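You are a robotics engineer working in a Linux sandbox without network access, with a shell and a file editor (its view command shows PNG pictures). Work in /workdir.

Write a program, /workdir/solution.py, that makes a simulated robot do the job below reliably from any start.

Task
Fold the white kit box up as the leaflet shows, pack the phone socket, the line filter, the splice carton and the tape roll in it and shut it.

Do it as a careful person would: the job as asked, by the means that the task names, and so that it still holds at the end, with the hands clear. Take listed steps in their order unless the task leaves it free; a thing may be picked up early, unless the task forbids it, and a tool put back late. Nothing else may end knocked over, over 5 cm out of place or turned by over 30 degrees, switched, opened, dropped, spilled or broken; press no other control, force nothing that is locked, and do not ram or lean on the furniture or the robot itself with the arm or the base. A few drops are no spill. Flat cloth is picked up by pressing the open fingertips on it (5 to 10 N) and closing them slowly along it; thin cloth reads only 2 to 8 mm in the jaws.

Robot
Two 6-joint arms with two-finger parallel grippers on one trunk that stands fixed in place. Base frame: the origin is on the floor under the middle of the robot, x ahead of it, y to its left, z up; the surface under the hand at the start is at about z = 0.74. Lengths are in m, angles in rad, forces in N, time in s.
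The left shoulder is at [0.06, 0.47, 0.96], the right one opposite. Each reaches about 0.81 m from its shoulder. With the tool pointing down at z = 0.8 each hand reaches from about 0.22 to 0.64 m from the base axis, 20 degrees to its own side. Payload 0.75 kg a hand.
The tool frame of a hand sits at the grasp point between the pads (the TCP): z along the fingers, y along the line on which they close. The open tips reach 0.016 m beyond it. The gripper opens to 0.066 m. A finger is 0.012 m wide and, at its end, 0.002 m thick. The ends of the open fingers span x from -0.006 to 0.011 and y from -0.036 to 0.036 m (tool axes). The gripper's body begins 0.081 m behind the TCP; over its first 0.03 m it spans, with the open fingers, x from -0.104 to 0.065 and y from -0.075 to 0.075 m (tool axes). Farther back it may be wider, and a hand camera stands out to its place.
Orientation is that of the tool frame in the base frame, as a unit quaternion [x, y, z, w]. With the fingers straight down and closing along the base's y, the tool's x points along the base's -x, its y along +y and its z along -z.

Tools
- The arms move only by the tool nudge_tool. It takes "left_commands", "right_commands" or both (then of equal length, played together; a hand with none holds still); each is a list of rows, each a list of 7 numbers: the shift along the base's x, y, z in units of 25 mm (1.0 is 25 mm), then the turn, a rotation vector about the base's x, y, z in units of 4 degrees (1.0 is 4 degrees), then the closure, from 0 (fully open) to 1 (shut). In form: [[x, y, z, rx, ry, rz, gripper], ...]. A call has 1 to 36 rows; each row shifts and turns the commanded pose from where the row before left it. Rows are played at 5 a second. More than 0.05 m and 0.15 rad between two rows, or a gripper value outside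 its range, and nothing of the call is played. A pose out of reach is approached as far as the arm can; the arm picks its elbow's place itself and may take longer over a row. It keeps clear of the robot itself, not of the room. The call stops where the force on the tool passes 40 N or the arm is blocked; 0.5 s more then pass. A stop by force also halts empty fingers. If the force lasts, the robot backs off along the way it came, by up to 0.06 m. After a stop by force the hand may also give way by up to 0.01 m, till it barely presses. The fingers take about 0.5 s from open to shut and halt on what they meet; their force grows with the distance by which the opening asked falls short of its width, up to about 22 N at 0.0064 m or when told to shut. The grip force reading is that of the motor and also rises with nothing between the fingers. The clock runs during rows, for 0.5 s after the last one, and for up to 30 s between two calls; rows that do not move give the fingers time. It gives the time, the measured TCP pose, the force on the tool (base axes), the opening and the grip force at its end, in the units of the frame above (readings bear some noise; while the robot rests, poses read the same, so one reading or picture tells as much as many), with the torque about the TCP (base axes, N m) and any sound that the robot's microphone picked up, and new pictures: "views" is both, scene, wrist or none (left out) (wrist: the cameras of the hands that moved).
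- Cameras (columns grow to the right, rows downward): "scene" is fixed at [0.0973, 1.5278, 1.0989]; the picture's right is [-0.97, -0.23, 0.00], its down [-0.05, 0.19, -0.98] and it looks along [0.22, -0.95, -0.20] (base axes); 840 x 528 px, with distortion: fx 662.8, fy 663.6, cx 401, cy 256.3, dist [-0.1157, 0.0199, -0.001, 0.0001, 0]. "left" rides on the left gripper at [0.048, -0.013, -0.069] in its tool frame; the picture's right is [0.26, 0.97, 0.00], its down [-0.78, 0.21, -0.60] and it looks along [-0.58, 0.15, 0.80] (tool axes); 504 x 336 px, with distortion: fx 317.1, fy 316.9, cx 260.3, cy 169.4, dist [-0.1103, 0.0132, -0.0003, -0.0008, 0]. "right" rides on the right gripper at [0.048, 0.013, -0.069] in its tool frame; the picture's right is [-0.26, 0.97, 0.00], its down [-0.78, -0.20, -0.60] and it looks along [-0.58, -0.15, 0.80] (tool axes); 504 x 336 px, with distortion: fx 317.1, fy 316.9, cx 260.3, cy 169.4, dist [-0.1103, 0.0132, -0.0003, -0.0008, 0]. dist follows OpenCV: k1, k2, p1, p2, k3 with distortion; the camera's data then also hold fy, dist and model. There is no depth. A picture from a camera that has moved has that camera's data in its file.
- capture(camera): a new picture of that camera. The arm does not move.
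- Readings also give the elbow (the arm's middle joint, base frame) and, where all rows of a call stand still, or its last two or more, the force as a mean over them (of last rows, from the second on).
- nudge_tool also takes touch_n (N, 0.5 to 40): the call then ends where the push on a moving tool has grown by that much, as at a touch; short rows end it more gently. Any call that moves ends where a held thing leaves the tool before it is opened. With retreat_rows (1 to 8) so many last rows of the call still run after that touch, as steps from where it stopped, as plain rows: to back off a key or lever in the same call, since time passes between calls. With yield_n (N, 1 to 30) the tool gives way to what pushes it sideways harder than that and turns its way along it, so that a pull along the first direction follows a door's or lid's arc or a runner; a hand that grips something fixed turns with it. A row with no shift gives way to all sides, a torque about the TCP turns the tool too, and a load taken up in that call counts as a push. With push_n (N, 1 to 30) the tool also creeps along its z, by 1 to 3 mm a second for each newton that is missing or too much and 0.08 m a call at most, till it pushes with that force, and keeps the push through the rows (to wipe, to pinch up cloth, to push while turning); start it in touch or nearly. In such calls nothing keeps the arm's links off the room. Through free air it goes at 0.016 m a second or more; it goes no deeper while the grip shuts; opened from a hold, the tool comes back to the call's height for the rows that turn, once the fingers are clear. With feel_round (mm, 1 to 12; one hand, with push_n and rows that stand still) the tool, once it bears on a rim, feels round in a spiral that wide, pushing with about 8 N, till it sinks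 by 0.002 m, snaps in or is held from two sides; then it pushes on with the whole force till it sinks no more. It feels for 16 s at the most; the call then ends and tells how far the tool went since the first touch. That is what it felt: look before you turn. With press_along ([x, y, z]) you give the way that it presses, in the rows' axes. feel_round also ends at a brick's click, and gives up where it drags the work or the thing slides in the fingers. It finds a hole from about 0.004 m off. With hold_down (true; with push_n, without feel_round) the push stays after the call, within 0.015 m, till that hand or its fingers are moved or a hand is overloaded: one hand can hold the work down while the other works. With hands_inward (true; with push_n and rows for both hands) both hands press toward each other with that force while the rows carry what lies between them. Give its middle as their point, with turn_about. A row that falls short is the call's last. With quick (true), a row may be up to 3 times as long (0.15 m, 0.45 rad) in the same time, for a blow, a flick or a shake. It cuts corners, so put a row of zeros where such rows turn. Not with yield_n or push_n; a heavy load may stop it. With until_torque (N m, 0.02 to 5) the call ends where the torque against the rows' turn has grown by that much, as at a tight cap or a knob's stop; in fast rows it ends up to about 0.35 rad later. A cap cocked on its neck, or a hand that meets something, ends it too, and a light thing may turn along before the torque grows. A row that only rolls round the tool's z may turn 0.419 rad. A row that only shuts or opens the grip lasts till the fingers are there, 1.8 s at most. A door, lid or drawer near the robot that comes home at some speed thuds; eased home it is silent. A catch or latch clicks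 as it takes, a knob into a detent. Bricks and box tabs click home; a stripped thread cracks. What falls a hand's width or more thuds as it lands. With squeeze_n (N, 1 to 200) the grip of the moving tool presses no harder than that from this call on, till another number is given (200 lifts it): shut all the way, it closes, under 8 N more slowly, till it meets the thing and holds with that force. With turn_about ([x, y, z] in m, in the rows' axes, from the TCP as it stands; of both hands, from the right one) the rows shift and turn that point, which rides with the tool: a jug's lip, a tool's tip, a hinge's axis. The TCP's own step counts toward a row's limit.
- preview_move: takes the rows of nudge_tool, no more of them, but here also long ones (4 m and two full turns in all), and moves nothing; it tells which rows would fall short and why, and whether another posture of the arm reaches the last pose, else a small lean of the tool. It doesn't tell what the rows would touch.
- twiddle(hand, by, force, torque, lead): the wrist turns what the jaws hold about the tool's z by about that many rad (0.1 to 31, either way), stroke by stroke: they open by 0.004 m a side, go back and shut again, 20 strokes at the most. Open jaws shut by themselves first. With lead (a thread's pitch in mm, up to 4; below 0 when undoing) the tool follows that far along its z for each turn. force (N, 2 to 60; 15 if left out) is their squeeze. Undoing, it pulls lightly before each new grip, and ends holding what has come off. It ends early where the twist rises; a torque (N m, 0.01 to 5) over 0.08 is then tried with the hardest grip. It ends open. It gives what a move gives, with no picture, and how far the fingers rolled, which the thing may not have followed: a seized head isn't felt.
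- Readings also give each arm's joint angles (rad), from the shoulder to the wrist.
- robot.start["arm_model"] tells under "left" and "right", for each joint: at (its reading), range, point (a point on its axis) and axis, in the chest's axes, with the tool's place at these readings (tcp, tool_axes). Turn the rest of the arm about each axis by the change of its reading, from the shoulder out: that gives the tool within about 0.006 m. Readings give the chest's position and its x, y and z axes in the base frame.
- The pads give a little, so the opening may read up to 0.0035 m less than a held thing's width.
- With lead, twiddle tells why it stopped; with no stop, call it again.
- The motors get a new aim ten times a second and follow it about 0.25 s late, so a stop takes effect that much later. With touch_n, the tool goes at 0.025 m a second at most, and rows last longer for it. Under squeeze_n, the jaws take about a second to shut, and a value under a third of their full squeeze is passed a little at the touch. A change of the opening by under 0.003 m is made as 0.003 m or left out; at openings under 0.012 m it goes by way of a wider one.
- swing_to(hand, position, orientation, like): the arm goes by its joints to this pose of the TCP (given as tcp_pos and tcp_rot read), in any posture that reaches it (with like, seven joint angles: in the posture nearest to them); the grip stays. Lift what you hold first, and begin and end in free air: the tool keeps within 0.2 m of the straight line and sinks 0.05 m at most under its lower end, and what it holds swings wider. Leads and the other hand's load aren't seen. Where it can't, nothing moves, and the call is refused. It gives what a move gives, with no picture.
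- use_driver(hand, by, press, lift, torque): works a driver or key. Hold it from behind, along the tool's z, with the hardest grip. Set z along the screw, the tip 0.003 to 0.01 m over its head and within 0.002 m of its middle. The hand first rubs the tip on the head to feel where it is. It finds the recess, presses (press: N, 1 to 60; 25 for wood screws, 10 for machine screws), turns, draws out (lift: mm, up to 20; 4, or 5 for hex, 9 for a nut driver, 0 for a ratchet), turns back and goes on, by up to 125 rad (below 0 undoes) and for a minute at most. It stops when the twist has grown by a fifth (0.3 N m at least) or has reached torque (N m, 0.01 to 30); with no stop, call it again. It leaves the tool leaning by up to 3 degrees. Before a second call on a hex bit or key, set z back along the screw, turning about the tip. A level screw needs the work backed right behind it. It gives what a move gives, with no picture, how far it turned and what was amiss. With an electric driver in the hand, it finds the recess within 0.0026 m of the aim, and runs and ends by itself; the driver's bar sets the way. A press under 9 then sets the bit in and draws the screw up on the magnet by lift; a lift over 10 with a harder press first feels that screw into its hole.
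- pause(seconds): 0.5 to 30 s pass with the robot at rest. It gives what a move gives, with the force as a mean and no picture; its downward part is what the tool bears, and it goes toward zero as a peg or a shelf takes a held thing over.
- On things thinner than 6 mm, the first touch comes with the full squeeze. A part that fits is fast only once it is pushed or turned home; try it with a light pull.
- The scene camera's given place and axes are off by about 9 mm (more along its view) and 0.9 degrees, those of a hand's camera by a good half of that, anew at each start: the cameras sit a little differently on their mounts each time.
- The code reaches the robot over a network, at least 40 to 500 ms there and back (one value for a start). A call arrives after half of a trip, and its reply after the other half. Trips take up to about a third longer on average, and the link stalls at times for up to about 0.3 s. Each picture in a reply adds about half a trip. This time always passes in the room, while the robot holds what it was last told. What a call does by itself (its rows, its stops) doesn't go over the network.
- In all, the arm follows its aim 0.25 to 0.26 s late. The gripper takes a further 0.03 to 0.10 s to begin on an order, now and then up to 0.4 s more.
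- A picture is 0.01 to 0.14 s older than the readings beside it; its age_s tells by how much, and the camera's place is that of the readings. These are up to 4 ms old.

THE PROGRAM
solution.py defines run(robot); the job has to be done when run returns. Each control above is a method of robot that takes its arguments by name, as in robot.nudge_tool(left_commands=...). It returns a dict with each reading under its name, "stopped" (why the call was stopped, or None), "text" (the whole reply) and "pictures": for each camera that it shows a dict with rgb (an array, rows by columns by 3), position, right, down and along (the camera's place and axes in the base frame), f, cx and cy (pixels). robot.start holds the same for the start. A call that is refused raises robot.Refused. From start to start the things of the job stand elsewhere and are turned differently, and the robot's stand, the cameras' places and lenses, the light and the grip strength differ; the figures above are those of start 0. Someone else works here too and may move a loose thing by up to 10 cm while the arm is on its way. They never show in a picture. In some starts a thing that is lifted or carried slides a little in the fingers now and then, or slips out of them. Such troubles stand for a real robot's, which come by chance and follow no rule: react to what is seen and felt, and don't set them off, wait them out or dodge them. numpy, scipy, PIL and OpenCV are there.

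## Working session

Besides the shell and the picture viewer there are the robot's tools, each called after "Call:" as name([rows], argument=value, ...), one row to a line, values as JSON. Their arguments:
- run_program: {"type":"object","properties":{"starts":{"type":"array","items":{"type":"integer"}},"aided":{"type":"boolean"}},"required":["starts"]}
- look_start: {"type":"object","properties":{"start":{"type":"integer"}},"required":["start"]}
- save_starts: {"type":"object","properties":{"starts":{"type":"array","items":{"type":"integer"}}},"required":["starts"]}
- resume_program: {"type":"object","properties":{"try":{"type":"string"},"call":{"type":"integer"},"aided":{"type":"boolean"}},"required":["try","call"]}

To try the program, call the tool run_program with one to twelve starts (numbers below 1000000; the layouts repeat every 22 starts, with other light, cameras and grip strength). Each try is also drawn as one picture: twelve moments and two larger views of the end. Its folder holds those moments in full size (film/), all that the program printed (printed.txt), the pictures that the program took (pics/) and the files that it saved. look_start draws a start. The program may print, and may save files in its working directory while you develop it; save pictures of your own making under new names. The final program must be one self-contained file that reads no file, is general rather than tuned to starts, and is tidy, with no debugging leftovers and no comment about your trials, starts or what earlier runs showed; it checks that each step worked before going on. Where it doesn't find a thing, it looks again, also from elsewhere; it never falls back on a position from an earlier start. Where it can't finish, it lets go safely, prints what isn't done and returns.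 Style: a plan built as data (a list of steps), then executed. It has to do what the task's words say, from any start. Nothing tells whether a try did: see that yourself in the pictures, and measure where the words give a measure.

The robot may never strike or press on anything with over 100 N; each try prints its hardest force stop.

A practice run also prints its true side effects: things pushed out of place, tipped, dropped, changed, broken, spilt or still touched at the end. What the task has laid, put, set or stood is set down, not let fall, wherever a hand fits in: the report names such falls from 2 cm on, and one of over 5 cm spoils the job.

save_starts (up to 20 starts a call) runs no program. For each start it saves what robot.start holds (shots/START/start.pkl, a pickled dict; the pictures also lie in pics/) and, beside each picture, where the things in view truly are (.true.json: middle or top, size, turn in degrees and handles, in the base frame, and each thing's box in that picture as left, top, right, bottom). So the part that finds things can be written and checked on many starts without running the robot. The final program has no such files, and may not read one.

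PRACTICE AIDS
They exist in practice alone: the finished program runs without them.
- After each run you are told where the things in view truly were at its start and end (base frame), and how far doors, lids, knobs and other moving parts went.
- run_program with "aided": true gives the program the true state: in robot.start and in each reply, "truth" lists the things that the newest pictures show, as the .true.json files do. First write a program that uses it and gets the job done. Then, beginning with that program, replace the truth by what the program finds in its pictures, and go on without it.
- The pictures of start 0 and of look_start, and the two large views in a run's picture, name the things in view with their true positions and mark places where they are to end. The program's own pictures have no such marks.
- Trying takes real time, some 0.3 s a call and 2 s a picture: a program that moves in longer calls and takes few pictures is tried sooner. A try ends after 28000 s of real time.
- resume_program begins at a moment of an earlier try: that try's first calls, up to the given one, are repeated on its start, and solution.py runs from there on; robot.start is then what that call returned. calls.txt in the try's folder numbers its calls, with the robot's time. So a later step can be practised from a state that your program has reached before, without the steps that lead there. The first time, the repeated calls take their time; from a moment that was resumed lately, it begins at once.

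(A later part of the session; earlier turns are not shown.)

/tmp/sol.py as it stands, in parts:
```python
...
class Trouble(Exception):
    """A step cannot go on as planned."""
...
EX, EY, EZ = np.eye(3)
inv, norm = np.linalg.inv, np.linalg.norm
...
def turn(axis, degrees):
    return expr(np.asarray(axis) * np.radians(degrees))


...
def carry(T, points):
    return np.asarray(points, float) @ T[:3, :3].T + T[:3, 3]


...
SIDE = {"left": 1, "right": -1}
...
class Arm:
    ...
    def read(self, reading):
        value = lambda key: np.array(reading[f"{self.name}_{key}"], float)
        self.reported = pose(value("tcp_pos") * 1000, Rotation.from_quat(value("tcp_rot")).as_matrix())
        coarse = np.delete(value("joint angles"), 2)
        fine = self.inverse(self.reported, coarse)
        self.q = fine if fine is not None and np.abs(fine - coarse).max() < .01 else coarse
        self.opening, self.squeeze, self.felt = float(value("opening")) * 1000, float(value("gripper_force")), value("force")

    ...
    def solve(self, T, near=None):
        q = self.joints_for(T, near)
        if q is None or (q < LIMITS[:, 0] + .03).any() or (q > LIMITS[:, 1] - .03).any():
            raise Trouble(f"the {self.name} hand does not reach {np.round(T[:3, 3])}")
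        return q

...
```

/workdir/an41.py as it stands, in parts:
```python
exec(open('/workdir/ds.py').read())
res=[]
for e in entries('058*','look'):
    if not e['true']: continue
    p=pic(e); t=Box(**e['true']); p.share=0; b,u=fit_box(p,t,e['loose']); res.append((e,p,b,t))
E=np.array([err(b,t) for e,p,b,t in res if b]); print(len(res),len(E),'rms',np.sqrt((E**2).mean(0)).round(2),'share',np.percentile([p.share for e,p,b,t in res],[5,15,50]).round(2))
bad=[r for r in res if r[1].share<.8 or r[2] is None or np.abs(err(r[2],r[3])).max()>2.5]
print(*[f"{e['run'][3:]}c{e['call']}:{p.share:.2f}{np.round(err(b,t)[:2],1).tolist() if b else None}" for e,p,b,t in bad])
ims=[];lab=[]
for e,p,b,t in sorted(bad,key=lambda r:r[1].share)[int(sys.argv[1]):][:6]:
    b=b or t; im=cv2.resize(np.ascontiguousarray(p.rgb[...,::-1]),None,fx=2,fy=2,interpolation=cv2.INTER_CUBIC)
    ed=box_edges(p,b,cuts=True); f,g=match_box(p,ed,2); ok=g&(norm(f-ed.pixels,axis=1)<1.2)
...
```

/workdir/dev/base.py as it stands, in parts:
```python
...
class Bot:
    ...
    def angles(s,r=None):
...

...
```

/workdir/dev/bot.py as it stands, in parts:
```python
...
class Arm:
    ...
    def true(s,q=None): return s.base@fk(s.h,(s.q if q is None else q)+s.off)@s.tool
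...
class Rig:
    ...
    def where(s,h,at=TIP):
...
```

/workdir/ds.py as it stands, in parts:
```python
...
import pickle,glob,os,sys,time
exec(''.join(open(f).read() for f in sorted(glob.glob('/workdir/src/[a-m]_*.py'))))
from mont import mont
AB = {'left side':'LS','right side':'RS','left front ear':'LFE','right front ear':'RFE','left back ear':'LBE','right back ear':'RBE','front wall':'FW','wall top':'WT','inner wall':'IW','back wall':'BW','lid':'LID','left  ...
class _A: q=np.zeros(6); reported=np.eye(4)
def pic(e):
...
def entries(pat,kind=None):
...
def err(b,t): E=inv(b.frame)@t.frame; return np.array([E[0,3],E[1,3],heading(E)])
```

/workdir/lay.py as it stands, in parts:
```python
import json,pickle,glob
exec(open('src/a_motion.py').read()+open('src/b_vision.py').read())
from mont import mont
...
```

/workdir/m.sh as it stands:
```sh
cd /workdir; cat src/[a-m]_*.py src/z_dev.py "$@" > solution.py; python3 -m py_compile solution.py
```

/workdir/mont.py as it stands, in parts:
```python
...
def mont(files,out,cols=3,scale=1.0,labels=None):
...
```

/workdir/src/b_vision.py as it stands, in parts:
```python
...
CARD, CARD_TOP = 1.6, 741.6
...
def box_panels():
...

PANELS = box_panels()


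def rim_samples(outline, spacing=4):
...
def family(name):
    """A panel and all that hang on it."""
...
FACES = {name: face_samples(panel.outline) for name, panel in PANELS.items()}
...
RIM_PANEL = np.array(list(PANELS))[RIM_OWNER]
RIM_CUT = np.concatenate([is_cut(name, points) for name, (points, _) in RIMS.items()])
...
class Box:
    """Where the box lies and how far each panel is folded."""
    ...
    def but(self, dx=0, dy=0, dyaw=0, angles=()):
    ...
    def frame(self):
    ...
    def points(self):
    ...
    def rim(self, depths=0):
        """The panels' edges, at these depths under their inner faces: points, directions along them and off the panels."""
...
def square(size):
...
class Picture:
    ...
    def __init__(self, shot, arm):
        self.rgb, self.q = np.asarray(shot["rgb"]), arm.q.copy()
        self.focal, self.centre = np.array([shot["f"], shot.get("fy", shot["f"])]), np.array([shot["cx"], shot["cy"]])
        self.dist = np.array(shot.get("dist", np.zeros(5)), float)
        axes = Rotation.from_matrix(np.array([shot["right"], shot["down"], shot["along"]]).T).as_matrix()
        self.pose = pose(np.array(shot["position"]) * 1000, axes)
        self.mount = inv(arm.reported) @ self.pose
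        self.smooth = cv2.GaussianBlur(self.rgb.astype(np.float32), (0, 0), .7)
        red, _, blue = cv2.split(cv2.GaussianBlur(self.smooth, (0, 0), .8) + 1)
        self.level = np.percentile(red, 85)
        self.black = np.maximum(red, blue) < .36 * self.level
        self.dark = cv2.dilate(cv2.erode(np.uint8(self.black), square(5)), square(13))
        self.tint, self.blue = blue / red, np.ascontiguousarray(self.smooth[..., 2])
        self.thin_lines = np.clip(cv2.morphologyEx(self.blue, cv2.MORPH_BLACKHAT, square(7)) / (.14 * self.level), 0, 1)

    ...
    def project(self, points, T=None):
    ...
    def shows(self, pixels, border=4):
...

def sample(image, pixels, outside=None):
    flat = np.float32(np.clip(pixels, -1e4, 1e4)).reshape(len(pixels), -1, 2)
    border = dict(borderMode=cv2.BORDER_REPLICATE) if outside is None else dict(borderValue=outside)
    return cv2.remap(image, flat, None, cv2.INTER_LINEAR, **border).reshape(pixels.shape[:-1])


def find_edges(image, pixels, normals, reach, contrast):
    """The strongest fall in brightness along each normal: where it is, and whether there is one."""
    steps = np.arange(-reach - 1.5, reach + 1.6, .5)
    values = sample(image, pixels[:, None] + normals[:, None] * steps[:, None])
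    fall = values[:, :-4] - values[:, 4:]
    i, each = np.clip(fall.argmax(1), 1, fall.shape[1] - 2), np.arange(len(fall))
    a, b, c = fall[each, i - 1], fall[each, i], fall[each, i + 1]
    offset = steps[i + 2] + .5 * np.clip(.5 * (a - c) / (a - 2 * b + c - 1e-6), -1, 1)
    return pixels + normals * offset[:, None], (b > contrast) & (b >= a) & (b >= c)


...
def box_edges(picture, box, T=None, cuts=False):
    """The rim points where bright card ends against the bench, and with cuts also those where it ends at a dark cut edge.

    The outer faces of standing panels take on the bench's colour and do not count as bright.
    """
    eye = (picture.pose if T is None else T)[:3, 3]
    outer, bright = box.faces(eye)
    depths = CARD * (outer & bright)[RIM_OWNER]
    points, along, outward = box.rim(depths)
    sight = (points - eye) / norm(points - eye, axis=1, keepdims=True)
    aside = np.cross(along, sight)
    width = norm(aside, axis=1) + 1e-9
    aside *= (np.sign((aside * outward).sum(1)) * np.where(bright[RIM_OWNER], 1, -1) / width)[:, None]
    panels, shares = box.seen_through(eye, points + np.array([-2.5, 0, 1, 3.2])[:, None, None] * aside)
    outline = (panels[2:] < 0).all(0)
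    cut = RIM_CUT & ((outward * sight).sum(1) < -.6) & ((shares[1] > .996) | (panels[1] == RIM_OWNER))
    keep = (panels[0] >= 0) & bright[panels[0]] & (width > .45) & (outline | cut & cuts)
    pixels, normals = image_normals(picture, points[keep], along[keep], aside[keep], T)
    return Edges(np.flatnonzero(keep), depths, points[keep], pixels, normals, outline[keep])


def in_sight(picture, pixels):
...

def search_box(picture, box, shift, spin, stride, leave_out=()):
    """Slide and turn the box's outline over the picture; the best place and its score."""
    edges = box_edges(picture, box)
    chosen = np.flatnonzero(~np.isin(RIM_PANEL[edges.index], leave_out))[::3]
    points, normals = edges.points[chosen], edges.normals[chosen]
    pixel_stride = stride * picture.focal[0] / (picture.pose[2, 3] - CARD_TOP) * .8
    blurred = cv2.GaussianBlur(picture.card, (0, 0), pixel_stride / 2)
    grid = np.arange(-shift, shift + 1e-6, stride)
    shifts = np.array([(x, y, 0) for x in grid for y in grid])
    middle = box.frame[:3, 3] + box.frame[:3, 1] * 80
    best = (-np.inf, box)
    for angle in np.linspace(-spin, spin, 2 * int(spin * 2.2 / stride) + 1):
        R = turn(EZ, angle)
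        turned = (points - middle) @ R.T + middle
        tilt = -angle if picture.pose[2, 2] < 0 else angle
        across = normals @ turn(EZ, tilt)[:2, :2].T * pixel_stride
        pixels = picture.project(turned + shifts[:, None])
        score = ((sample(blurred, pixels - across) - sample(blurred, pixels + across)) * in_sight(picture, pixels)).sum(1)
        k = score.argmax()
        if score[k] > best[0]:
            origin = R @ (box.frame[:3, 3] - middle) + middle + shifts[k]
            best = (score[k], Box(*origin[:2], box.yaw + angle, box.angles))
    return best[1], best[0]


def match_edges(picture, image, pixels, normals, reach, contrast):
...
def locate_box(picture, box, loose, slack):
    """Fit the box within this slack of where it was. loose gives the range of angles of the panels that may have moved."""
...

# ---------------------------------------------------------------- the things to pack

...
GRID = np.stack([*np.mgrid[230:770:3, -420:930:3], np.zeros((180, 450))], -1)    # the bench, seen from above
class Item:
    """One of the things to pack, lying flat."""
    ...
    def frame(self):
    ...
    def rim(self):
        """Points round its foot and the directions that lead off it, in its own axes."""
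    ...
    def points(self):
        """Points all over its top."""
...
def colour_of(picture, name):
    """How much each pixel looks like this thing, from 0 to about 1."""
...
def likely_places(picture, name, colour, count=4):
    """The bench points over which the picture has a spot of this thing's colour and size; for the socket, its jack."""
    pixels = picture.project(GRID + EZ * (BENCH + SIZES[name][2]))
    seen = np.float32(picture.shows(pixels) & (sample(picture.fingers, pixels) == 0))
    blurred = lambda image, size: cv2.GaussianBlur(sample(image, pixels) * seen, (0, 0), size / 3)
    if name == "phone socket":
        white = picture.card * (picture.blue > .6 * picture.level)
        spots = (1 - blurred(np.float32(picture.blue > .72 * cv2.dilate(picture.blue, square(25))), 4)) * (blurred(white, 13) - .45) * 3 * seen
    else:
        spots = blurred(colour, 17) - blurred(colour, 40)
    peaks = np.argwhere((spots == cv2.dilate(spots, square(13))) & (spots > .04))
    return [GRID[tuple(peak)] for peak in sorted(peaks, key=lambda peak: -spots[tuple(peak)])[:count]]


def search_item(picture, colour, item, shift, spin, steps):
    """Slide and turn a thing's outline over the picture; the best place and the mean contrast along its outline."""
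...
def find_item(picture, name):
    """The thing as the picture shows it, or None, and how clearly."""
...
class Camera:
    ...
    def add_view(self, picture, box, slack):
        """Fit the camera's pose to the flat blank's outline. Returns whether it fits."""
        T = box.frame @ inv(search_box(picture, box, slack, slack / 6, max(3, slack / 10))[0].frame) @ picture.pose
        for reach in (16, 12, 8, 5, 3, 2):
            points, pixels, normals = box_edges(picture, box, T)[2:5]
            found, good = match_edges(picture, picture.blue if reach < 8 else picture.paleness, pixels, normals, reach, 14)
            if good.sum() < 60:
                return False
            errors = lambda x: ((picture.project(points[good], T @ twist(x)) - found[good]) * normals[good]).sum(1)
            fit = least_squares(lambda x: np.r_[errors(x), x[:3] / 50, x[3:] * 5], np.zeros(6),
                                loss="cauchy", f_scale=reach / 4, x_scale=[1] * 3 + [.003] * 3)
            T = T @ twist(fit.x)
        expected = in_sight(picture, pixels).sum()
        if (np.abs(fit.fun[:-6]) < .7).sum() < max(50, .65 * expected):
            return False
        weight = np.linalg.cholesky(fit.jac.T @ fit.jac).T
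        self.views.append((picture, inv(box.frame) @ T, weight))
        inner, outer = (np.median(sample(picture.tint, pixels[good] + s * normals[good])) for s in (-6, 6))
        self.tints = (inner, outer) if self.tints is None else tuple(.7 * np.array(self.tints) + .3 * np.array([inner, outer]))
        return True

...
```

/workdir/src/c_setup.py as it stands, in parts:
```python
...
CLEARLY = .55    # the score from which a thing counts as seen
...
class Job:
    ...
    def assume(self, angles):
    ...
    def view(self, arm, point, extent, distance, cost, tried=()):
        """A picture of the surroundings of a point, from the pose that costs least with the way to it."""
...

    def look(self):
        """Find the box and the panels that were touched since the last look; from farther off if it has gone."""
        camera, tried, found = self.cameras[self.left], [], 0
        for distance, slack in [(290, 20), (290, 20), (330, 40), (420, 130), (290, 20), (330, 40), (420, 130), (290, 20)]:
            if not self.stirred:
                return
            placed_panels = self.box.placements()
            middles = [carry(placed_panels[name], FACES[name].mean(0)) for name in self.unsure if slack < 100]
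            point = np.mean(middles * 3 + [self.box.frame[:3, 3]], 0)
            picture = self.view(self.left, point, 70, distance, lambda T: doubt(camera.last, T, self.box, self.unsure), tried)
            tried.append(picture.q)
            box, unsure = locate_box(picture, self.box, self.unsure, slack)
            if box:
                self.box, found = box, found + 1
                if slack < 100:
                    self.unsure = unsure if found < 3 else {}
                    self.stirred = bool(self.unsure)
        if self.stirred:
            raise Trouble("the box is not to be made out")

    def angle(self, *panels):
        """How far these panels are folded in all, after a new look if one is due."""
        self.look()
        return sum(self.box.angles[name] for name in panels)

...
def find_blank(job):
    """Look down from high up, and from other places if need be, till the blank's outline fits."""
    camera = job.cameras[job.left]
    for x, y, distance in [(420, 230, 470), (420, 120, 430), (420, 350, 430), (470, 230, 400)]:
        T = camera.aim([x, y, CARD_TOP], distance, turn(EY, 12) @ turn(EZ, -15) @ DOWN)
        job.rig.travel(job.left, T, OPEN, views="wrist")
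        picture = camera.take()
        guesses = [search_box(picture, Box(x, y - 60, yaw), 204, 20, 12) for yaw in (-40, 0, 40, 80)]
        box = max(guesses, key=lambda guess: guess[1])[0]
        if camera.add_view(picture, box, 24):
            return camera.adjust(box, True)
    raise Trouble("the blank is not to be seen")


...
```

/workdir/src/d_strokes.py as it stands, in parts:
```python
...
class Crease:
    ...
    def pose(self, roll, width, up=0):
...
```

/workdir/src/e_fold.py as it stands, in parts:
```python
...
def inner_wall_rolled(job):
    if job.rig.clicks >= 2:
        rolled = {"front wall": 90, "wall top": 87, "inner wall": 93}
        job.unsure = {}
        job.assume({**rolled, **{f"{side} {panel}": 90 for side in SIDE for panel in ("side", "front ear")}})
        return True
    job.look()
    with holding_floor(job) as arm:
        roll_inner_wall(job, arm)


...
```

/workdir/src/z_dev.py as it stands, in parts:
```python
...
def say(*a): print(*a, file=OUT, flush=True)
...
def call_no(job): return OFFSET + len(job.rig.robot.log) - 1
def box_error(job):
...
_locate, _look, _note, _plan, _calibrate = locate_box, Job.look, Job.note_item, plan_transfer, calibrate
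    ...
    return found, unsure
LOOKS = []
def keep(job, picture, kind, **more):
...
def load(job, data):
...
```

View /workdir/v/a.png

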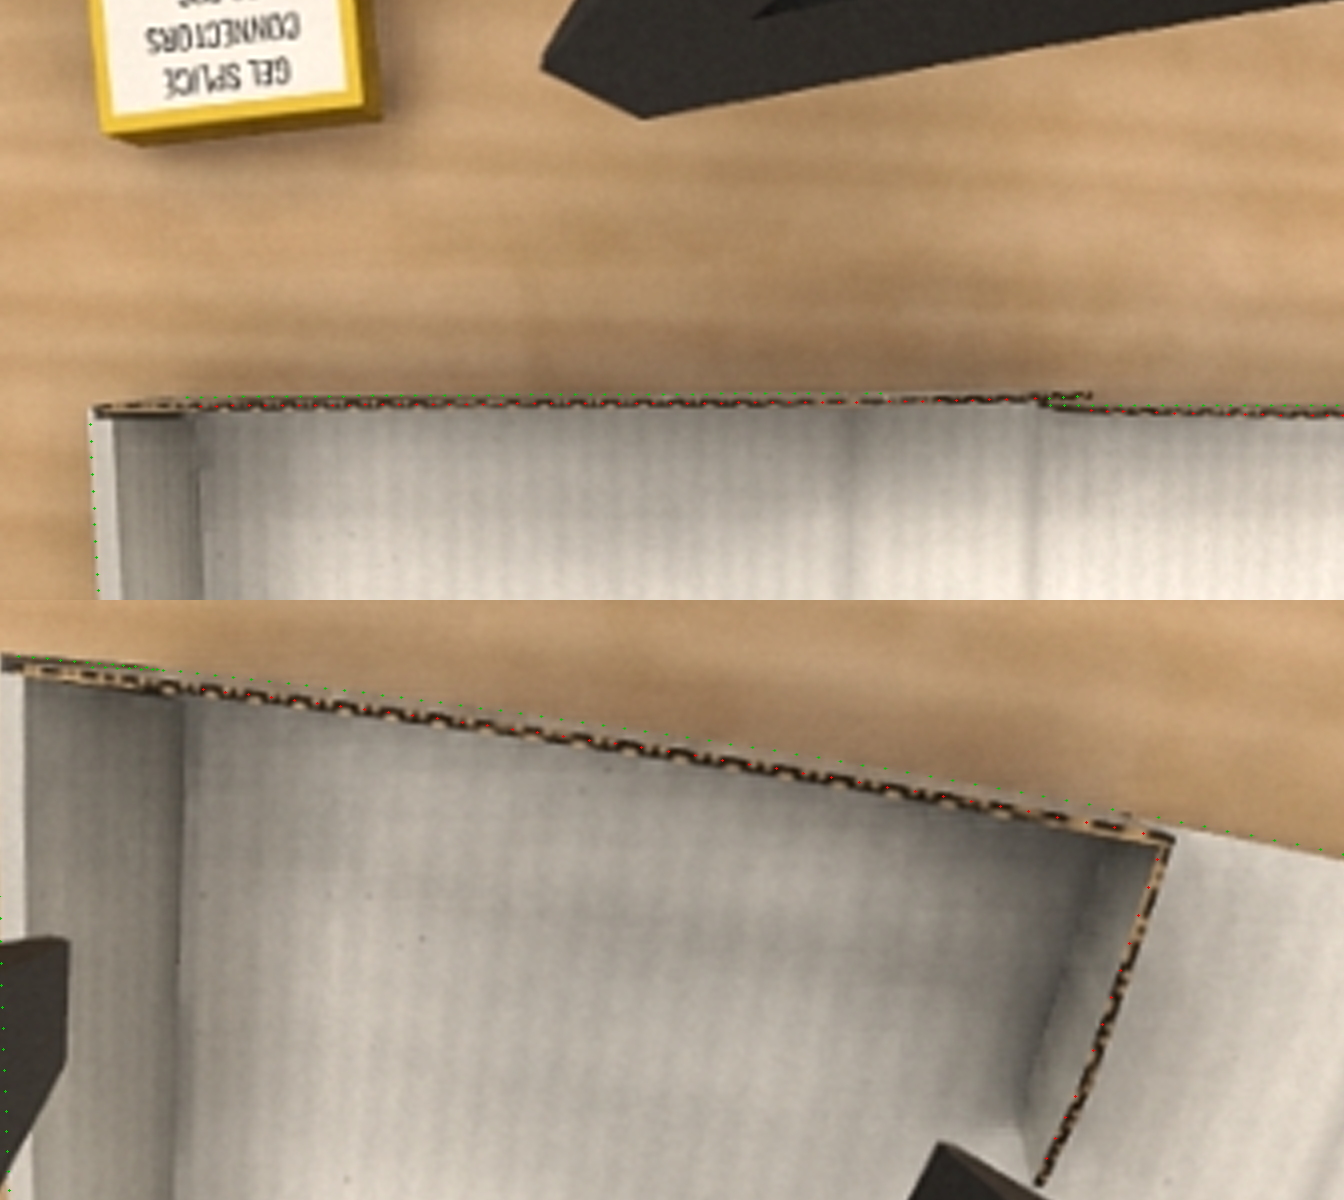

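```bash
cd /workdir && python3 - <<'E'
s=open('src/b_vision.py').read()
s=s.replace("outline = (panels[2:] < 0).all(0)","outline = (panels[2:] < 0).all(0) & (RIM_CUT | (depths > 0))")
open('src/b_vision.py','w').write(s)
E
python3 an41.py 0
cat > an43.py <<'E'
exec(open('/workdir/ds.py').read())
from multiprocessing import Pool
ES=[e for e in entries(sys.argv[1],'look') if e['true']]
def one(k):
    e=ES[k]; p=pic(e); t=Box(**e['true']); p.share=0; pr=Box(**e['prior'])
    pr=pr.but(angles={n:t.angles[n]+np.sign(pr.angles[n]-t.angles[n])*1.5 for n in PANELS if n not in e['loose'] and abs(pr.angles[n]-t.angles[n])>6 and n in e['seen']})
    t0=time.time(); b,u=locate_box(p,pr,e['loose'],e['slack']); t0=time.time()-t0
    tr=lambda B,n: B.angles[n]+(B.angles['inner wall'] if n=='wall top' else 0)
    da={AB[n]:f"{tr(b,n):.0f}/{tr(t,n):.0f}" for n in e['loose'] if b and n not in u and n in e['seen'] and abs(tr(b,n)-tr(t,n))>4.5}
    return f"{e['run'][1:]}c{e['call']}",p.share,err(b,t) if b else None,da,len(u),np.abs(err(pr,t)[:2]).max()>e['slack'],t0
with Pool(2) as P: res=P.map(one,range(len(ES)))
E=np.array([r[2] for r in res if r[2] is not None]); print(len(res),len(E),'rms',np.sqrt((E**2).mean(0)).round(2),'share',np.percentile([r[1] for r in res],[5,15,50]).round(2),'unsure',sum(r[4]>0 for r in res),'t',np.mean([r[6] for r in res]).round(2))
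for r in res:
    if r[2] is None or np.abs(r[2]).max()>2.5 or r[3] or r[1]<.8: print(r[0],f'{r[1]:.2f}',None if r[2] is None else np.round(r[2],1).tolist(),r[3] or '','FAR'*int(r[5]),end=' | ')
E
OMP_NUM_THREADS=1 python3 an43.py '058*'
```

```text
158 155 rms [0.71 0.83 0.19] share [0.89 0.94 0.99]
s0c432:0.82[-0.3, 3.9] s14c279:0.93None s14c399:0.84[-0.3, 3.3] s14c575:0.88None s3c71:0.96[2.9, -0.8] s3c83:0.96[2.9, -0.8] s3c87:0.91[2.3, 3.1] s4c383:0.98None
158 152 rms [1.26 1.2  0.32] share [0.65 0.86 0.98] unsure 23 t 0.66
58s0c138 0.71 [4.4, -0.0, -0.2]   | 58s0c356 0.76 [-1.4, 0.7, 0.6]   | 58s0c413 0.27 None  FAR | 58s0c414 0.28 None  FAR | 58s0c417 0.93 [-1.1, 2.9, -0.3]   | 58s0c418 0.86 [-1.1, 3.8, -0.1] {'RBE': '84/89'}  | 58s0c432 0.66 [-3.0, 3.7, -0.1] {'LBE': '84/89'}  | 58s0c461 0.81 [-4.3, 0.3, -0.2]   | 58s14c52 0.99 [-0.1, 0.2, 0.0] {'LFE': '6/-0'}  | 58s14c218 0.91 [-1.4, -1.2, 0.5] {'RW': '4/11'}  | 58s14c279 0.89 None   | 58s14c290 0.54 None   | 58s14c395 0.28 None  FAR | 58s14c396 0.27 None  FAR | 58s14c397 0.79 [-3.3, -0.6, -0.8]  FAR | 58s14c398 0.97 [-3.0, 0.5, -0.6]   | 58s14c399 0.87 [-1.1, 3.4, 0.1]   | 58s14c479 0.66 [-2.0, -0.5, -0.1]   | 58s14c575 0.60 [4.6, -0.6, 2.4]  FAR | 58s3c71 0.96 [2.9, -0.9, 0.6]   | 58s3c77 0.91 [3.4, -1.9, 1.0]   | 58s3c83 0.95 [2.7, -0.7, 0.3]   | 58s3c87 0.90 [2.5, 3.0, 0.7]   | 58s4c305 0.56 [-1.2, 0.5, 0.4] {'LFE': '12/69'}  | 58s4c351 0.78 [-2.0, 2.7, 0.1]   | 58s4c383 0.64 [0.5, 4.6, 0.1]   | 58s4c385 0.88 [1.4, 1.0, 0.2] {'WT': '192/179'}  | 58s4c428 0.96 [-0.5, 0.3, 0.2] {'LBE': '-4/88'}  | 58s4c429 0.73 [-2.8, -0.4, -0.1]   | 58s4c430 0.70 [-2.9, 4.9, -0.0] {'RBE': '81/87'}  | 58s4c443 0.86 [-0.9, 4.9, -0.1]   | 58s4c455 0.97 [1.8, 2.8, 0.7]   | 
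```

```bash
cd /workdir && python3 - <<'E'
s=open('src/b_vision.py').read()
a=s.index("def search_box("); b=s.index("# ---------------------------------------------------------------- the things to pack")
s=s[:a]+'''def search_box(pictures, box, shift, spin, stride, leave_out=()):
    """Slide and turn the box's outline over the pictures; the best place and its score."""
    grid, angles = np.arange(-shift, shift + 1e-6, stride), np.linspace(-spin, spin, 2 * int(spin * 2.2 / stride) + 1)
    shifts = np.array([(x, y, 0) for x in grid for y in grid])
    middle, scores = carry(box.frame, EY * 80), np.zeros((len(angles), len(shifts)))
    for picture in pictures:
        edges = box_edges(picture, box)
        chosen = np.flatnonzero(~np.isin(RIM_PANEL[edges.index], leave_out))[::3]
        pixel_stride = stride * picture.focal[0] / (picture.pose[2, 3] - CARD_TOP) * .8
        blurred = cv2.GaussianBlur(picture.card, (0, 0), pixel_stride / 2)
        for score, angle in zip(scores, angles if len(chosen) else ()):
            across = edges.normals[chosen] @ turn(EZ, -angle)[:2, :2].T * pixel_stride
            pixels = picture.project((edges.points[chosen] - middle) @ turn(EZ, angle).T + middle + shifts[:, None])
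            score += ((sample(blurred, pixels - across) - sample(blurred, pixels + across)) * in_sight(picture, pixels)).sum(1)
    a, k = np.unravel_index(scores.argmax(), scores.shape)
    origin = turn(EZ, angles[a]) @ (box.frame[:3, 3] - middle) + middle + shifts[k]
    return Box(*origin[:2], box.yaw + angles[a], box.angles), scores.max()


def search_angles(pictures, box, ranges):
    """The box with these panels at the angles that explain the pictures best, and their lead over quite other angles."""
    def evidence(picture, candidate):
        e = box_edges(picture, candidate, cuts=True)
        fall = sample(picture.card, e.pixels - 3 * e.normals) - sample(picture.card, e.pixels + 4 * e.normals)
        return (np.where(e.outline, fall, sample(picture.thin_lines, e.pixels + e.normals)) - .4) @ in_sight(picture, e.pixels)
    grid = np.array(list(product(*[np.arange(low, high + 1, 3 * len(ranges)) for low, high in ranges.values()])))
    boxes = [box.but(angles=zip(ranges, angles)) for angles in grid]
    scores = np.array([sum(evidence(picture, candidate) for picture in pictures) for candidate in boxes])
    scores -= .01 * np.abs(grid - [box.angles[name] for name in ranges]).sum(1)
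    best = scores.argmax()
    return boxes[best], scores[best] - scores[np.abs(grid - grid[best]).max(1) > 20].max(initial=-np.inf)


def match_box(picture, edges, reach):
    """How far along its normal the picture has each edge point, NaN if nowhere. An outline must part card from bench."""
    steps = np.arange(-reach - 4, reach + 4.1, .5)
    pixels = edges.pixels[:, None] + edges.normals[:, None] * steps[:, None]
    along = edges.normals[:, None, ::-1] * [2, -2]
    blue, pale, card = (sum(sample(image, pixels + k * along) for k in (-1, 0, 1)) / 3
                        for image in (picture.blue, picture.paleness, picture.card))
    at = lambda values, offset: values[:, 7 + offset:len(steps) - 7 + offset]
    outline = (at(pale, -2) - at(pale, 2)) * 2 * np.clip(2 * (at(card, -4) - at(card, 7)), 0, 1)
    return peaks(np.where(edges.outline[:, None], outline, at(blue, -2) - at(blue, 2)), at(steps[None], 0)[0], .07 * picture.level)


class Freedom:
    """What a fit may vary about a box: its place, the angles of the loose panels, and a little those of the standing ones."""

    def __init__(self, box, loose):
        locked = ROLLED if box.angles["inner wall"] else ()
        self.box, self.names = box, [name for name in PANELS if name in loose or box.angles[name] and name not in locked]
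        self.known = np.diag(np.r_[20, 20, 7, [15 if name in loose else 1.5 for name in self.names]] ** -2.)
        self.wanted = np.r_[1, 1, 2.5, [.35 * (name in loose) for name in self.names]]
        self.motions = np.array([self.varied(d).rim()[0] - self.varied(-d).rim()[0] for d in np.eye(len(self.known)) / 2])

    def varied(self, x):
        return self.box.but(*x[:3], {name: self.box.angles[name] + d for name, d in zip(self.names, x[3:])})

    def slopes(self, picture, edges, T=None):
        return ((picture.project(edges.points + self.motions[:, edges.index], T) - edges.pixels) * edges.normals).sum(-1).T

    def doubts(self, information):
        """What stays uncertain, as mm at the box's edges."""
        return np.sqrt(np.diag(inv(self.known + information))) * self.wanted

    def promise(self, picture, T=None):
        """The information to be had from a picture like this one, taken from this pose."""
        edges = box_edges(picture, self.box, T, cuts=True)
        J = self.slopes(picture, edges, T)[picture.shows(edges.pixels, 15) & (sample(picture.fingers, edges.pixels) == 0)]
        return J.T @ J * TRUST


Fit = namedtuple("Fit", "box share score doubt")
TRUST = .12    # the weight of an edge point, per px squared; neighbours err alike


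def fit_box(pictures, box, loose, leave_out=()):
    """Refine the box's place and angles on its edges."""
    free = Freedom(box, loose)
    x = np.zeros(len(free.known))
    for reach in (7, 3.5, 2):
        parts = []
        for picture in pictures:
            edges = box_edges(picture, free.varied(x), cuts=True)
            used = in_sight(picture, edges.pixels) & ~np.isin(RIM_PANEL[edges.index], leave_out)
            parts.append((np.nan_to_num(-match_box(picture, edges, reach), nan=99)[used], free.slopes(picture, edges)[used]))
        e, J = map(np.concatenate, zip(*parts))
        for scale in np.geomspace(reach / 2, reach / 3, 8):
            weighted = J.T / (1 + (e / scale) ** 2) ** 2 * TRUST
            step = -np.linalg.solve(weighted @ J + free.known, weighted @ e + free.known @ x)
            x, e = x + step, e + J @ step
    close = (np.abs(e) < 1.3).sum()
    return Fit(free.varied(x), close / max(len(e), 40), close - .4 * len(e), free.doubts(weighted @ J).max())


def locate_box(pictures, box, loose):
    """Fit the box near where it was or, failing that, farther off. loose gives the range of angles of the panels that may have moved."""
    unsure = [member for name in loose for member in family(name)]
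    chains = [("front wall", "wall top"), ("back wall", "lid")]
    groups = chains + [(name,) for name in PANELS if name not in sum(chains, ())]
    fits, tried = [], []
    for slack in (0, 18, 50, 130):
        if slack > 18 and max(fit.share for fit in fits) > .85:
            break
        start = search_box(pictures, box, slack, slack / 4, 10, unsure)[0] if slack > 18 else box
        start = search_box(pictures, start, 18, 4, 3, unsure)[0] if slack else box
        start, lead = fit_box(pictures, start, {}, unsure).box, np.inf
        if all(norm(start.rim()[0] - other, axis=1).max() > 2 for other in tried):
            tried.append(start.rim()[0])
            for ranges in filter(None, ({name: loose[name] for name in group if name in loose} for group in groups)):
                start, ahead = search_angles(pictures, start, ranges)
                lead = min(lead, ahead)
            fit = fit_box(pictures, start, loose)
            fits.append(fit._replace(doubt=max(fit.doubt, 3 / (lead + .1))))
    return max(fits, key=lambda fit: fit.score)


'''+s[b:]
s=s.replace('''def find_edges(image, pixels, normals, reach, contrast):
    """The strongest fall in brightness along each normal: where it is, and whether there is one."""
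    steps = np.arange(-reach - 1.5, reach + 1.6, .5)
    values = sample(image, pixels[:, None] + normals[:, None] * steps[:, None])
    fall = values[:, :-4] - values[:, 4:]
    i, each = np.clip(fall.argmax(1), 1, fall.shape[1] - 2), np.arange(len(fall))
    a, b, c = fall[each, i - 1], fall[each, i], fall[each, i + 1]
    offset = steps[i + 2] + .5 * np.clip(.5 * (a - c) / (a - 2 * b + c - 1e-6), -1, 1)
    return pixels + normals * offset[:, None], (b > contrast) & (b >= a) & (b >= c)
''','''def peaks(values, steps, least):
    """For each row of values, where among these half-pixel steps its peak lies; NaN if it has none this high."""
    i, each = np.clip(values.argmax(1), 1, len(steps) - 2), np.arange(len(values))
    a, b, c = values[each, i - 1], values[each, i], values[each, i + 1]
    return np.where((b > least) & (b >= a) & (b >= c), steps[i] + .5 * np.clip(.5 * (a - c) / (a - 2 * b + c - 1e-6), -1, 1), np.nan)


def find_edges(image, pixels, normals, reach, contrast):
    """The strongest fall in brightness along each normal: where it is, and whether there is one."""
    steps = np.arange(-reach - 1.5, reach + 1.6, .5)
    values = sample(image, pixels[:, None] + normals[:, None] * steps[:, None])
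    offsets = peaks(values[:, :-4] - values[:, 4:], steps[2:-2], contrast)
    return pixels + normals * np.nan_to_num(offsets)[:, None], ~np.isnan(offsets)
''')
s=s.replace('''    flat = np.float32(np.clip(pixels, -1e4, 1e4)).reshape(len(pixels), -1, 2)
    border = dict(borderMode=cv2.BORDER_REPLICATE) if outside is None else dict(borderValue=outside)
    return cv2.remap(image, flat, None, cv2.INTER_LINEAR, **border).reshape(pixels.shape[:-1])
''','''    if not pixels.size:
        return np.zeros(pixels.shape[:-1])
    flat = np.float32(np.clip(pixels, -1e4, 1e4)).reshape(len(pixels), -1, 2)
    return cv2.remap(image, flat, None, cv2.INTER_LINEAR, borderMode=cv2.BORDER_REPLICATE).reshape(pixels.shape[:-1])
''').replace("def sample(image, pixels, outside=None):","def sample(image, pixels):")
s=s.replace("self.thin_lines = np.clip(cv2.morphologyEx(self.blue, cv2.MORPH_BLACKHAT, square(7)) / (.14 * self.level), 0, 1)",
"lines = cv2.dilate(cv2.morphologyEx(self.blue, cv2.MORPH_BLACKHAT, square(7)), square(3))\n        self.thin_lines = np.clip(lines / (.14 * self.level), 0, 1)")
s=s.replace("inv(search_box(picture, box,","inv(search_box([picture], box,")
s=s.replace("found, good = match_edges(picture, picture.blue if reach < 8 else picture.paleness, pixels, normals, reach, 14)",
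"found, good = find_edges(picture.blue if reach < 8 else picture.paleness, pixels, normals, reach, 14)\n            good &= picture.shows(pixels) & in_sight(picture, found)")
s=s.replace("PANELS = box_panels()\n",'''PANELS = box_panels()
ROLLED = {"front wall": 90, "wall top": 87.5, "inner wall": 92, "left side": 89.5, "right side": 89.5, "left front ear": 90, "right front ear": 90}
''')
s=s.replace("    peaks = np.argwhere((spots","    tops = np.argwhere((spots").replace("return [GRID[tuple(peak)] for peak in sorted(peaks, key=lambda peak: -spots[tuple(peak)])[:count]]","return [GRID[tuple(top)] for top in sorted(tops, key=lambda top: -spots[tuple(top)])[:count]]")
open('src/b_vision.py','w').write(s)
E
grep -n "outside=\|, 0)$" src/[a-m]_*.py | grep sample
cat > an43.py <<'E'
exec(open('/workdir/ds.py').read())
from multiprocessing import Pool
ES=[e for e in entries(sys.argv[1],'look') if e['true']]
def one(k):
    e=ES[k]; p=pic(e); t=Box(**e['true']); pr=Box(**e['prior'])
    pr=pr.but(angles={n:t.angles[n]+np.sign(pr.angles[n]-t.angles[n])*1.5 for n in PANELS if n not in e['loose'] and abs(pr.angles[n]-t.angles[n])>6 and n in e['seen'] and n not in ('inner wall','wall top')})
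    if pr.angles['inner wall']: pr=pr.but(angles=ROLLED)
    t0=time.time(); f=locate_box([p],pr,e['loose']); t0=time.time()-t0; b=f.box
    tr=lambda B,n: B.angles[n]+(B.angles['inner wall'] if n=='wall top' else 0)
    da={AB[n]:f"{tr(b,n):.0f}/{tr(t,n):.0f}" for n in e['loose'] if n in e['seen'] and abs(tr(b,n)-tr(t,n))>4.5}
    return f"{e['run'][1:]}c{e['call']}",f.share,err(b,t),da,f.doubt,t0
with Pool(2) as P: res=P.map(one,range(len(ES)))
ok=[r for r in res if r[1]>.85 and r[4]<1]
E=np.array([r[2] for r in ok]); print(len(res),len(E),'rms',np.sqrt((E**2).mean(0)).round(2),'share',np.percentile([r[1] for r in res],[5,15,50]).round(2),'doubt',np.percentile([r[4] for r in res],[50,75,90]).round(2),'t',np.mean([r[5] for r in res]).round(2),np.max([r[5] for r in res]).round(1))
for r in res:
    if np.abs(r[2]).max()>2.3 or r[3] or r[1]<.85: print('*'*(r[1]>.85 and r[4]<1)+r[0],f'{r[1]:.2f} d{r[4]:.1f}',np.round(r[2],1).tolist(),r[3] or '',end=' | ')
E
OMP_NUM_THREADS=1 python3 an43.py '058*'
```

```text
158 84 rms [0.69 0.65 0.17] share [0.66 0.8  0.98] doubt [0.87 1.29 2.22] t 1.0 8.4Traceback (most recent call last):
  File "/workdir/an43.py", line 16, in <module>
    if np.abs(r[2]).max()>2.3 or r[3] or r[1]<.85: print('*'*(r[1]>.85 and r[4]<1)+r[0],f'{r[1]:.2f} d{r[4]:.1f}',np.round(r[2],1).tolist(),r[3] or '',end=' | ')
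                                                         ~~~^^~~~~~~~~~~~~~~~~~~~~
TypeError: can't multiply sequence by non-int of type 'numpy.bool'
```

```bash
cd /workdir && sed -i "s/'\*'\*(r\[1\]>.85 and r\[4\]<1)/'*'*int(r[1]>.85 and r[4]<1)/" an43.py && OMP_NUM_THREADS=1 python3 an43.py '058*'
```

```text
158 84 rms [0.69 0.65 0.17] share [0.66 0.8  0.98] doubt [0.87 1.29 2.22] t 0.99 9.2
58s0c129 0.87 d1.4 [2.6, 0.4, -0.2]  | 58s0c138 0.85 d1.5 [4.9, -0.0, -0.2] {'RS': '8/3'} | 58s0c149 0.78 d3.8 [2.0, -0.0, -0.3] {'RS': '11/22'} | 58s0c331 0.82 d1.0 [-0.3, -4.2, 0.1] {'RFE': '63/69'} | 58s0c356 0.73 d1.7 [-2.4, 1.5, -0.3] {'FW': '18/26', 'WT': '24/14'} | 58s0c432 0.81 d0.7 [-0.3, 0.5, 0.2]  | 58s0c447 0.54 d1.9 [-2.9, 1.0, 0.1]  | 58s0c461 0.67 d1.4 [-2.6, 1.8, 0.0] {'BW': '12/21', 'LID': '9/-2'} | 58s14c52 0.99 d1.6 [-0.1, 0.3, 0.0] {'LFE': '6/-0'} | 58s14c208 0.97 d4.1 [0.1, -0.5, 0.0] {'RW': '8/0'} | 58s14c218 0.90 d1.2 [-1.4, -1.2, 0.5] {'RW': '4/11'} | 58s14c270 0.80 d1.3 [0.2, -0.9, 0.5]  | 58s14c279 0.90 d3.6 [4.1, 3.4, 0.4]  | 58s14c290 0.77 d1.3 [2.9, 1.0, 0.0] {'WT': '3/9'} | 58s14c298 0.81 d0.8 [0.5, -0.8, -0.0]  | 58s14c309 0.79 d1.3 [-2.2, -1.9, 0.6]  | 58s14c336 0.67 d1.9 [1.0, 0.6, -0.1] {'WT': '7/12'} | 58s14c399 0.74 d1.0 [-0.5, 0.4, 0.2]  | 58s14c414 0.73 d0.8 [-2.1, -0.4, -0.4]  | 58s14c428 0.71 d2.2 [-1.5, -0.6, -1.0]  | 58s14c479 0.61 d0.6 [-2.0, 0.7, -0.1]  | 58s14c487 0.73 d0.7 [1.3, 1.5, 0.2]  | 58s14c495 0.78 d0.9 [1.0, 1.3, 0.8]  | 58s14c561 0.85 d1.0 [3.1, 0.8, 0.2]  | 58s14c575 0.88 d2.0 [4.5, -9.6, 1.9] {'BW': '97/87', 'LID': '81/94'} | 58s3c71 0.97 d3.2 [2.9, -0.8, 0.6]  | 58s3c77 0.93 d3.1 [2.9, -2.0, 0.8]  | 58s3c83 0.97 d3.4 [2.7, -0.7, 0.3]  | 58s3c87 0.91 d2.3 [2.4, 3.0, 0.7]  | 58s4c195 0.78 d2.9 [-1.0, 0.5, -0.1] {'RW': '28/36'}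 | 58s4c270 0.83 d1.3 [-1.0, 0.6, 0.3]  | 58s4c304 0.81 d1.0 [-0.5, 2.2, 0.3]  | 58s4c305 0.56 d1.2 [-1.2, 0.5, 0.4] {'LFE': '63/69'} | 58s4c324 0.97 d29.1 [0.8, 0.3, 0.3] {'LFE': '2/69'} | 58s4c351 0.82 d1.1 [-2.2, 2.8, 0.3]  | 58s4c383 0.97 d5.2 [0.6, 4.6, 0.1] {'WT': '146/179'} | 58s4c384 0.97 d3.9 [0.6, 0.3, 0.2] {'WT': '81/179'} | 58s4c385 0.84 d5.2 [1.7, 4.7, 0.2] {'WT': '140/179'} | 58s4c428 0.72 d9.7 [1.2, 0.9, 0.8] {'LBE': '-0/88'} | 58s4c429 0.52 d0.9 [-2.1, 1.1, -0.2]  | 58s4c430 0.78 d0.8 [1.4, 1.6, 0.8]  | 58s4c443 0.57 d0.8 [1.3, 1.5, -0.1]  | 58s4c455 0.71 d1.6 [2.3, 0.2, 0.9]  | 58s4c492 0.73 d0.8 [-1.8, 1.4, 0.0]  | 58s4c500 0.53 d0.7 [-1.6, 1.4, 0.0]  | 58s4c509 0.63 d0.7 [-1.6, 1.3, -0.0]  | 58s4c517 0.60 d0.8 [-1.8, 0.9, -0.1]  | 58s4c576 0.82 d1.0 [3.0, 1.6, 0.2]  | 
```

```bash
cd /workdir && cat > an44.py <<'E'
src=open('/workdir/ds.py').read().replace("exec(''.join(open(f).read() for f in sorted(glob.glob('/workdir/src/[a-m]_*.py'))))","exec(''.join(open(f).read() for f in sorted(glob.glob('/workdir/src/[a-m]_*.py'))).replace('- EZ * CARD / 2\\n','- EZ * HD\\n'))")
exec(src)
ES=[e for e in entries('058*','look') if e['true'] and e['true']['angles']['left side']>70]
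PS=[pic(e) for e in ES]
for HD in (0,.8,1.6,2.4):
    r=[]
    for e,p in zip(ES,PS):
        t=Box(**e['true']); f=fit_box([p],t,{}); r.append((f.share,t.angles['inner wall']>80,*err(f.box,t),np.mean([f.box.angles[n]-t.angles[n] for n in ('left side','right side','left lid wing','right lid wing')])))
    r=np.array(r); m=r[:,1]>0; print(HD,'share',r[~m,0].mean().round(3),r[m,0].mean().round(3),'rms',np.sqrt((r[~m,2:5]**2).mean(0)).round(2),np.sqrt((r[m,2:5]**2).mean(0)).round(2),'dang',r[:,5].mean().round(2))
E
OMP_NUM_THREADS=1 python3 an44.py; python3 - <<'E'
import pickle
L=pickle.load(open('/workdir/runs/058_start4/log.pkl','rb'))
for t in L[455][2]['truth']:
    if 'side' in t['name'] or 'ear' in t['name'] or t['name']=='white kit box': print({k:v for k,v in t.items() if k not in('box',)})
E
```

```text
0 share 0.914 0.677 rms [0.79 0.87 0.2 ] [1.56 1.44 0.32] dang 0.22
0.8 share 0.982 0.919 rms [0.52 0.64 0.14] [0.82 1.1  0.17] dang 0.04
1.6 share 0.959 0.838 rms [0.68 0.77 0.16] [0.68 1.82 0.26] dang -0.22
2.4 share 0.813 0.583 rms [1.29 1.07 0.26] [1.16 2.54 0.48] dang -0.19
{'name': 'white kit box', 'centre': [0.391, 0.153, 0.741], 'size': [0.182, 0.189, 0.002], 'yaw': 0.0, 'tilt': 0, 'foot_top_z': [0.74, 0.742]}
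{'name': 'white kit box inside', 'top': [0.391, 0.154, 0.742], 'size': [0.156, 0.156], 'yaw': 0.0}
{'name': 'white kit box left back ear', 'centre': [0.328, 0.247, 0.766], 'handles': [[0.349, 0.247, 0.755]], 'moves': 'turns', 'axis': [-0.02, 0.0, -1.0], 'pivot': [0.3, 0.246, 0.767], 'now': 87.8, 'shut_open': [90.0, 0.0]}
{'name': 'white kit box right back ear', 'centre': [0.453, 0.245, 0.766], 'handles': [[0.432, 0.245, 0.761]], 'moves': 'turns', 'axis': [-0.02, 0.0, 1.0], 'pivot': [0.481, 0.245, 0.767], 'now': 90.9, 'shut_open': [90.0, 0.0]}
{'name': 'white kit box left side', 'centre': [0.3, 0.153, 0.767], 'moves': 'turns', 'axis': [0.0, 1.0, 0.0], 'pivot': [0.3, 0.153, 0.741], 'now': 91.1, 'shut_open': [90.0, 0.0]}
{'name': 'white kit box right side', 'centre': [0.481, 0.153, 0.767], 'moves': 'turns', 'axis': [0.0, -1.0, 0.0], 'pivot': [0.482, 0.153, 0.741], 'now': 91.4, 'shut_open': [90.0, 0.0]}
```

```bash
cd /workdir && python3 - <<'E'
s=open('src/b_vision.py').read()
s=s.replace('''ROLLED = {"front wall": 90, "wall top": 87.5, "inner wall": 92, "left side": 89.5, "right side": 89.5, "left front ear": 90, "right front ear": 90}''','''ROLLED = {"front wall": 90, "wall top": 87.5, "inner wall": 92, "left front ear": 90, "right front ear": 90}''')
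s=s.replace("        self.wanted = np.r_[1, 1, 2.5, [.35 * (name in loose) for name in self.names]]","        self.wanted = np.r_[1, 1, 2.5, [.3 * (name in loose) for name in self.names]]")
s=s.replace("search_box(picture, Box(x, y - 60","search_box([picture], Box(x, y - 60")
open('src/b_vision.py','w').write(s)
s=open('src/c_setup.py').read()
s=s.replace("search_box(picture, Box(x, y - 60","search_box([picture], Box(x, y - 60")
a=s.index("    def look(self):"); b=s.index("    def angle(self")
s=s[:a]+'''    def view_box(self, boxes, pictures, distance):
        """One more picture of the box, the one that adds most to these, whichever of the boxes is true."""
        freedoms, last = [Freedom(box, self.unsure) for box in boxes], self.cameras[self.left].last
        known = [sum(free.promise(picture) for picture in pictures) for free in freedoms]
        cost = lambda T: np.mean([free.doubts(had + free.promise(last, T)).sum() for free, had in zip(freedoms, known)])
        placements = boxes[0].placements()
        middles = [carry(placements[name], FACES[name].mean(0)) for name in self.unsure if distance < 400]
        point = np.mean(middles * 2 + [carry(boxes[0].frame, EY * 30)], 0)
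        return self.view(self.left, point, 70, distance, cost, [picture.q for picture in pictures])

    def look(self):
        """Find the box and the panels that were touched since the last look, from as many sides as it takes."""
        pictures, boxes, distance = [], [self.box], 290
        for round_ in range(7 * self.stirred):
            pictures = pictures[-2:] + [self.view_box(boxes, pictures[-2:], distance)]
            standing = {name: (angle - 9, angle + 9) for name, angle in self.box.angles.items() if angle > 30 and name not in ROLLED}
            fit = locate_box(pictures, self.box, {**standing, **self.unsure} if round_ > 2 else self.unsure)
            surprising = any(abs(fit.box.angles[name] - self.box.angles[name]) > 25 for name in self.unsure)
            if fit.share > .86 - .04 * round_ and fit.doubt < 1.1 + .4 * round_ and (round_ or not surprising):
                self.box, self.unsure, self.stirred = fit.box, {}, False
                return
            distance = 290 if fit.share > .6 else 420
            if fit.share > .6:
                self.box = Box(fit.box.x, fit.box.y, fit.box.yaw, self.box.angles)
            boxes = [self.box] + [fit.box] * (fit.share > .6)
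        if self.stirred:
            raise Trouble("the box is not to be made out")

'''+s[b:]
s=s.replace("[fit.box] * (fit.share > .6)","[fit.box] * int(fit.share > .6)")
open('src/c_setup.py','w').write(s)
s=open('src/e_fold.py').read()
s=s.replace('''        rolled = {"front wall": 90, "wall top": 87, "inner wall": 93}
        job.unsure = {}
        job.assume({**rolled, **{f"{side} {panel}": 90 for side in SIDE for panel in ("side", "front ear")}})
''','''        job.unsure = {}
        job.assume({**ROLLED, "left side": 89.5, "right side": 89.5})
''')
open('src/e_fold.py','w').write(s)
s=open('src/z_dev.py').read()
a=s.index("def locate_box("); b=s.index("LOOKS = []")
s=s[:a]+'''def locate_box(pictures, box, loose):
    job = JOB; before = job.box; f = _locate(pictures, box, loose); job.box = f.box
    b, e = box_error(job); job.box = before; th = job.rig.robot.truth
    keep(job, pictures[-1], 'look', prior=vars(box), loose=dict(loose), n=len(pictures))
    say(f"  look c{call_no(job)}" + '+' * (len(pictures) - 1), f"{f.share:.2f} d{f.doubt:.1f}", e, *[f"{AB[n]}{f.box.angles[n]:.0f}" + (f"/{th[n]['now'] + (th['inner wall']['now'] if n == 'wall top' and 'inner wall' in th else 0):.0f}" if n in th else '') for n in loose])
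    return f
'''+s[b:]
open('src/z_dev.py','w').write(s)
E
cat > an45.py <<'E'
exec(open('/workdir/ds.py').read())
ims=[];lab=[]
for e in entries('058*','item'):
    p=pic(e)
    for n,v in e['items'].items():
        if e['who']=='transfer' and n!=e['name']: continue
        t=Item(n,v[0],v[1],v[3]); px=p.project(t.points()); vis=(p.shows(px)&(sample(p.fingers,px)==0)).mean()
        if vis<.7: continue
        it,sc=find_item(p,n); d=np.hypot(it.x-t.x,it.y-t.y) if it else 999
        if sc<CLEARLY+.05 or d>4:
            print(e['run'],e['call'],n[:6],f'{sc:.2f} d{d:.0f} vis{vis:.2f} at truth {search_item(p,colour_of(p,n),t,3,6,7)[1]:.2f}')
            ims.append(np.hstack([p.rgb[...,::-1],cv2.cvtColor(np.uint8(np.clip(colour_of(p,n),0,1)*255),cv2.COLOR_GRAY2BGR)])); lab.append(f"{e['run']} {e['call']} {n}")
k=np.linspace(0,len(ims)-1,8).astype(int); mont([ims[i] for i in k],'v/a.png',2,.75,[lab[i] for i in k])
E
python3 an45.py
```

```text
058s0 63 line f 0.41 d30 vis1.00 at truth 0.45
058s0 69 splice 0.24 d572 vis0.81 at truth 0.53
058s0 80 line f 0.31 d25 vis0.99 at truth 0.23
058s0 117 splice 0.22 d19 vis0.82 at truth 0.26
058s0 486 line f 0.58 d1 vis0.92 at truth 0.57
058s0 491 line f 0.43 d41 vis1.00 at truth 0.42
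058s0 493 phone  0.55 d0 vis0.80 at truth 0.55
058s0 499 line f 0.47 d1 vis1.00 at truth 0.46
058s0 500 line f 0.68 d15 vis1.00 at truth 0.64
058s14 53 line f 0.49 d1 vis0.88 at truth 0.50
058s14 474 splice 0.35 d178 vis1.00 at truth 0.77
058s14 482 splice 0.29 d182 vis0.99 at truth 0.71
058s14 490 splice 0.36 d178 vis0.99 at truth 0.73
058s4 68 splice 0.33 d261 vis0.97 at truth 0.75
058s4 487 splice 0.35 d202 vis1.00 at truth 0.88
058s4 495 splice 0.33 d125 vis1.00 at truth 0.88
058s4 502 splice 0.32 d300 vis1.00 at truth 0.80
058s4 504 splice 0.38 d204 vis1.00 at truth 0.86
058s4 512 splice 0.36 d134 vis1.00 at truth 0.82
```

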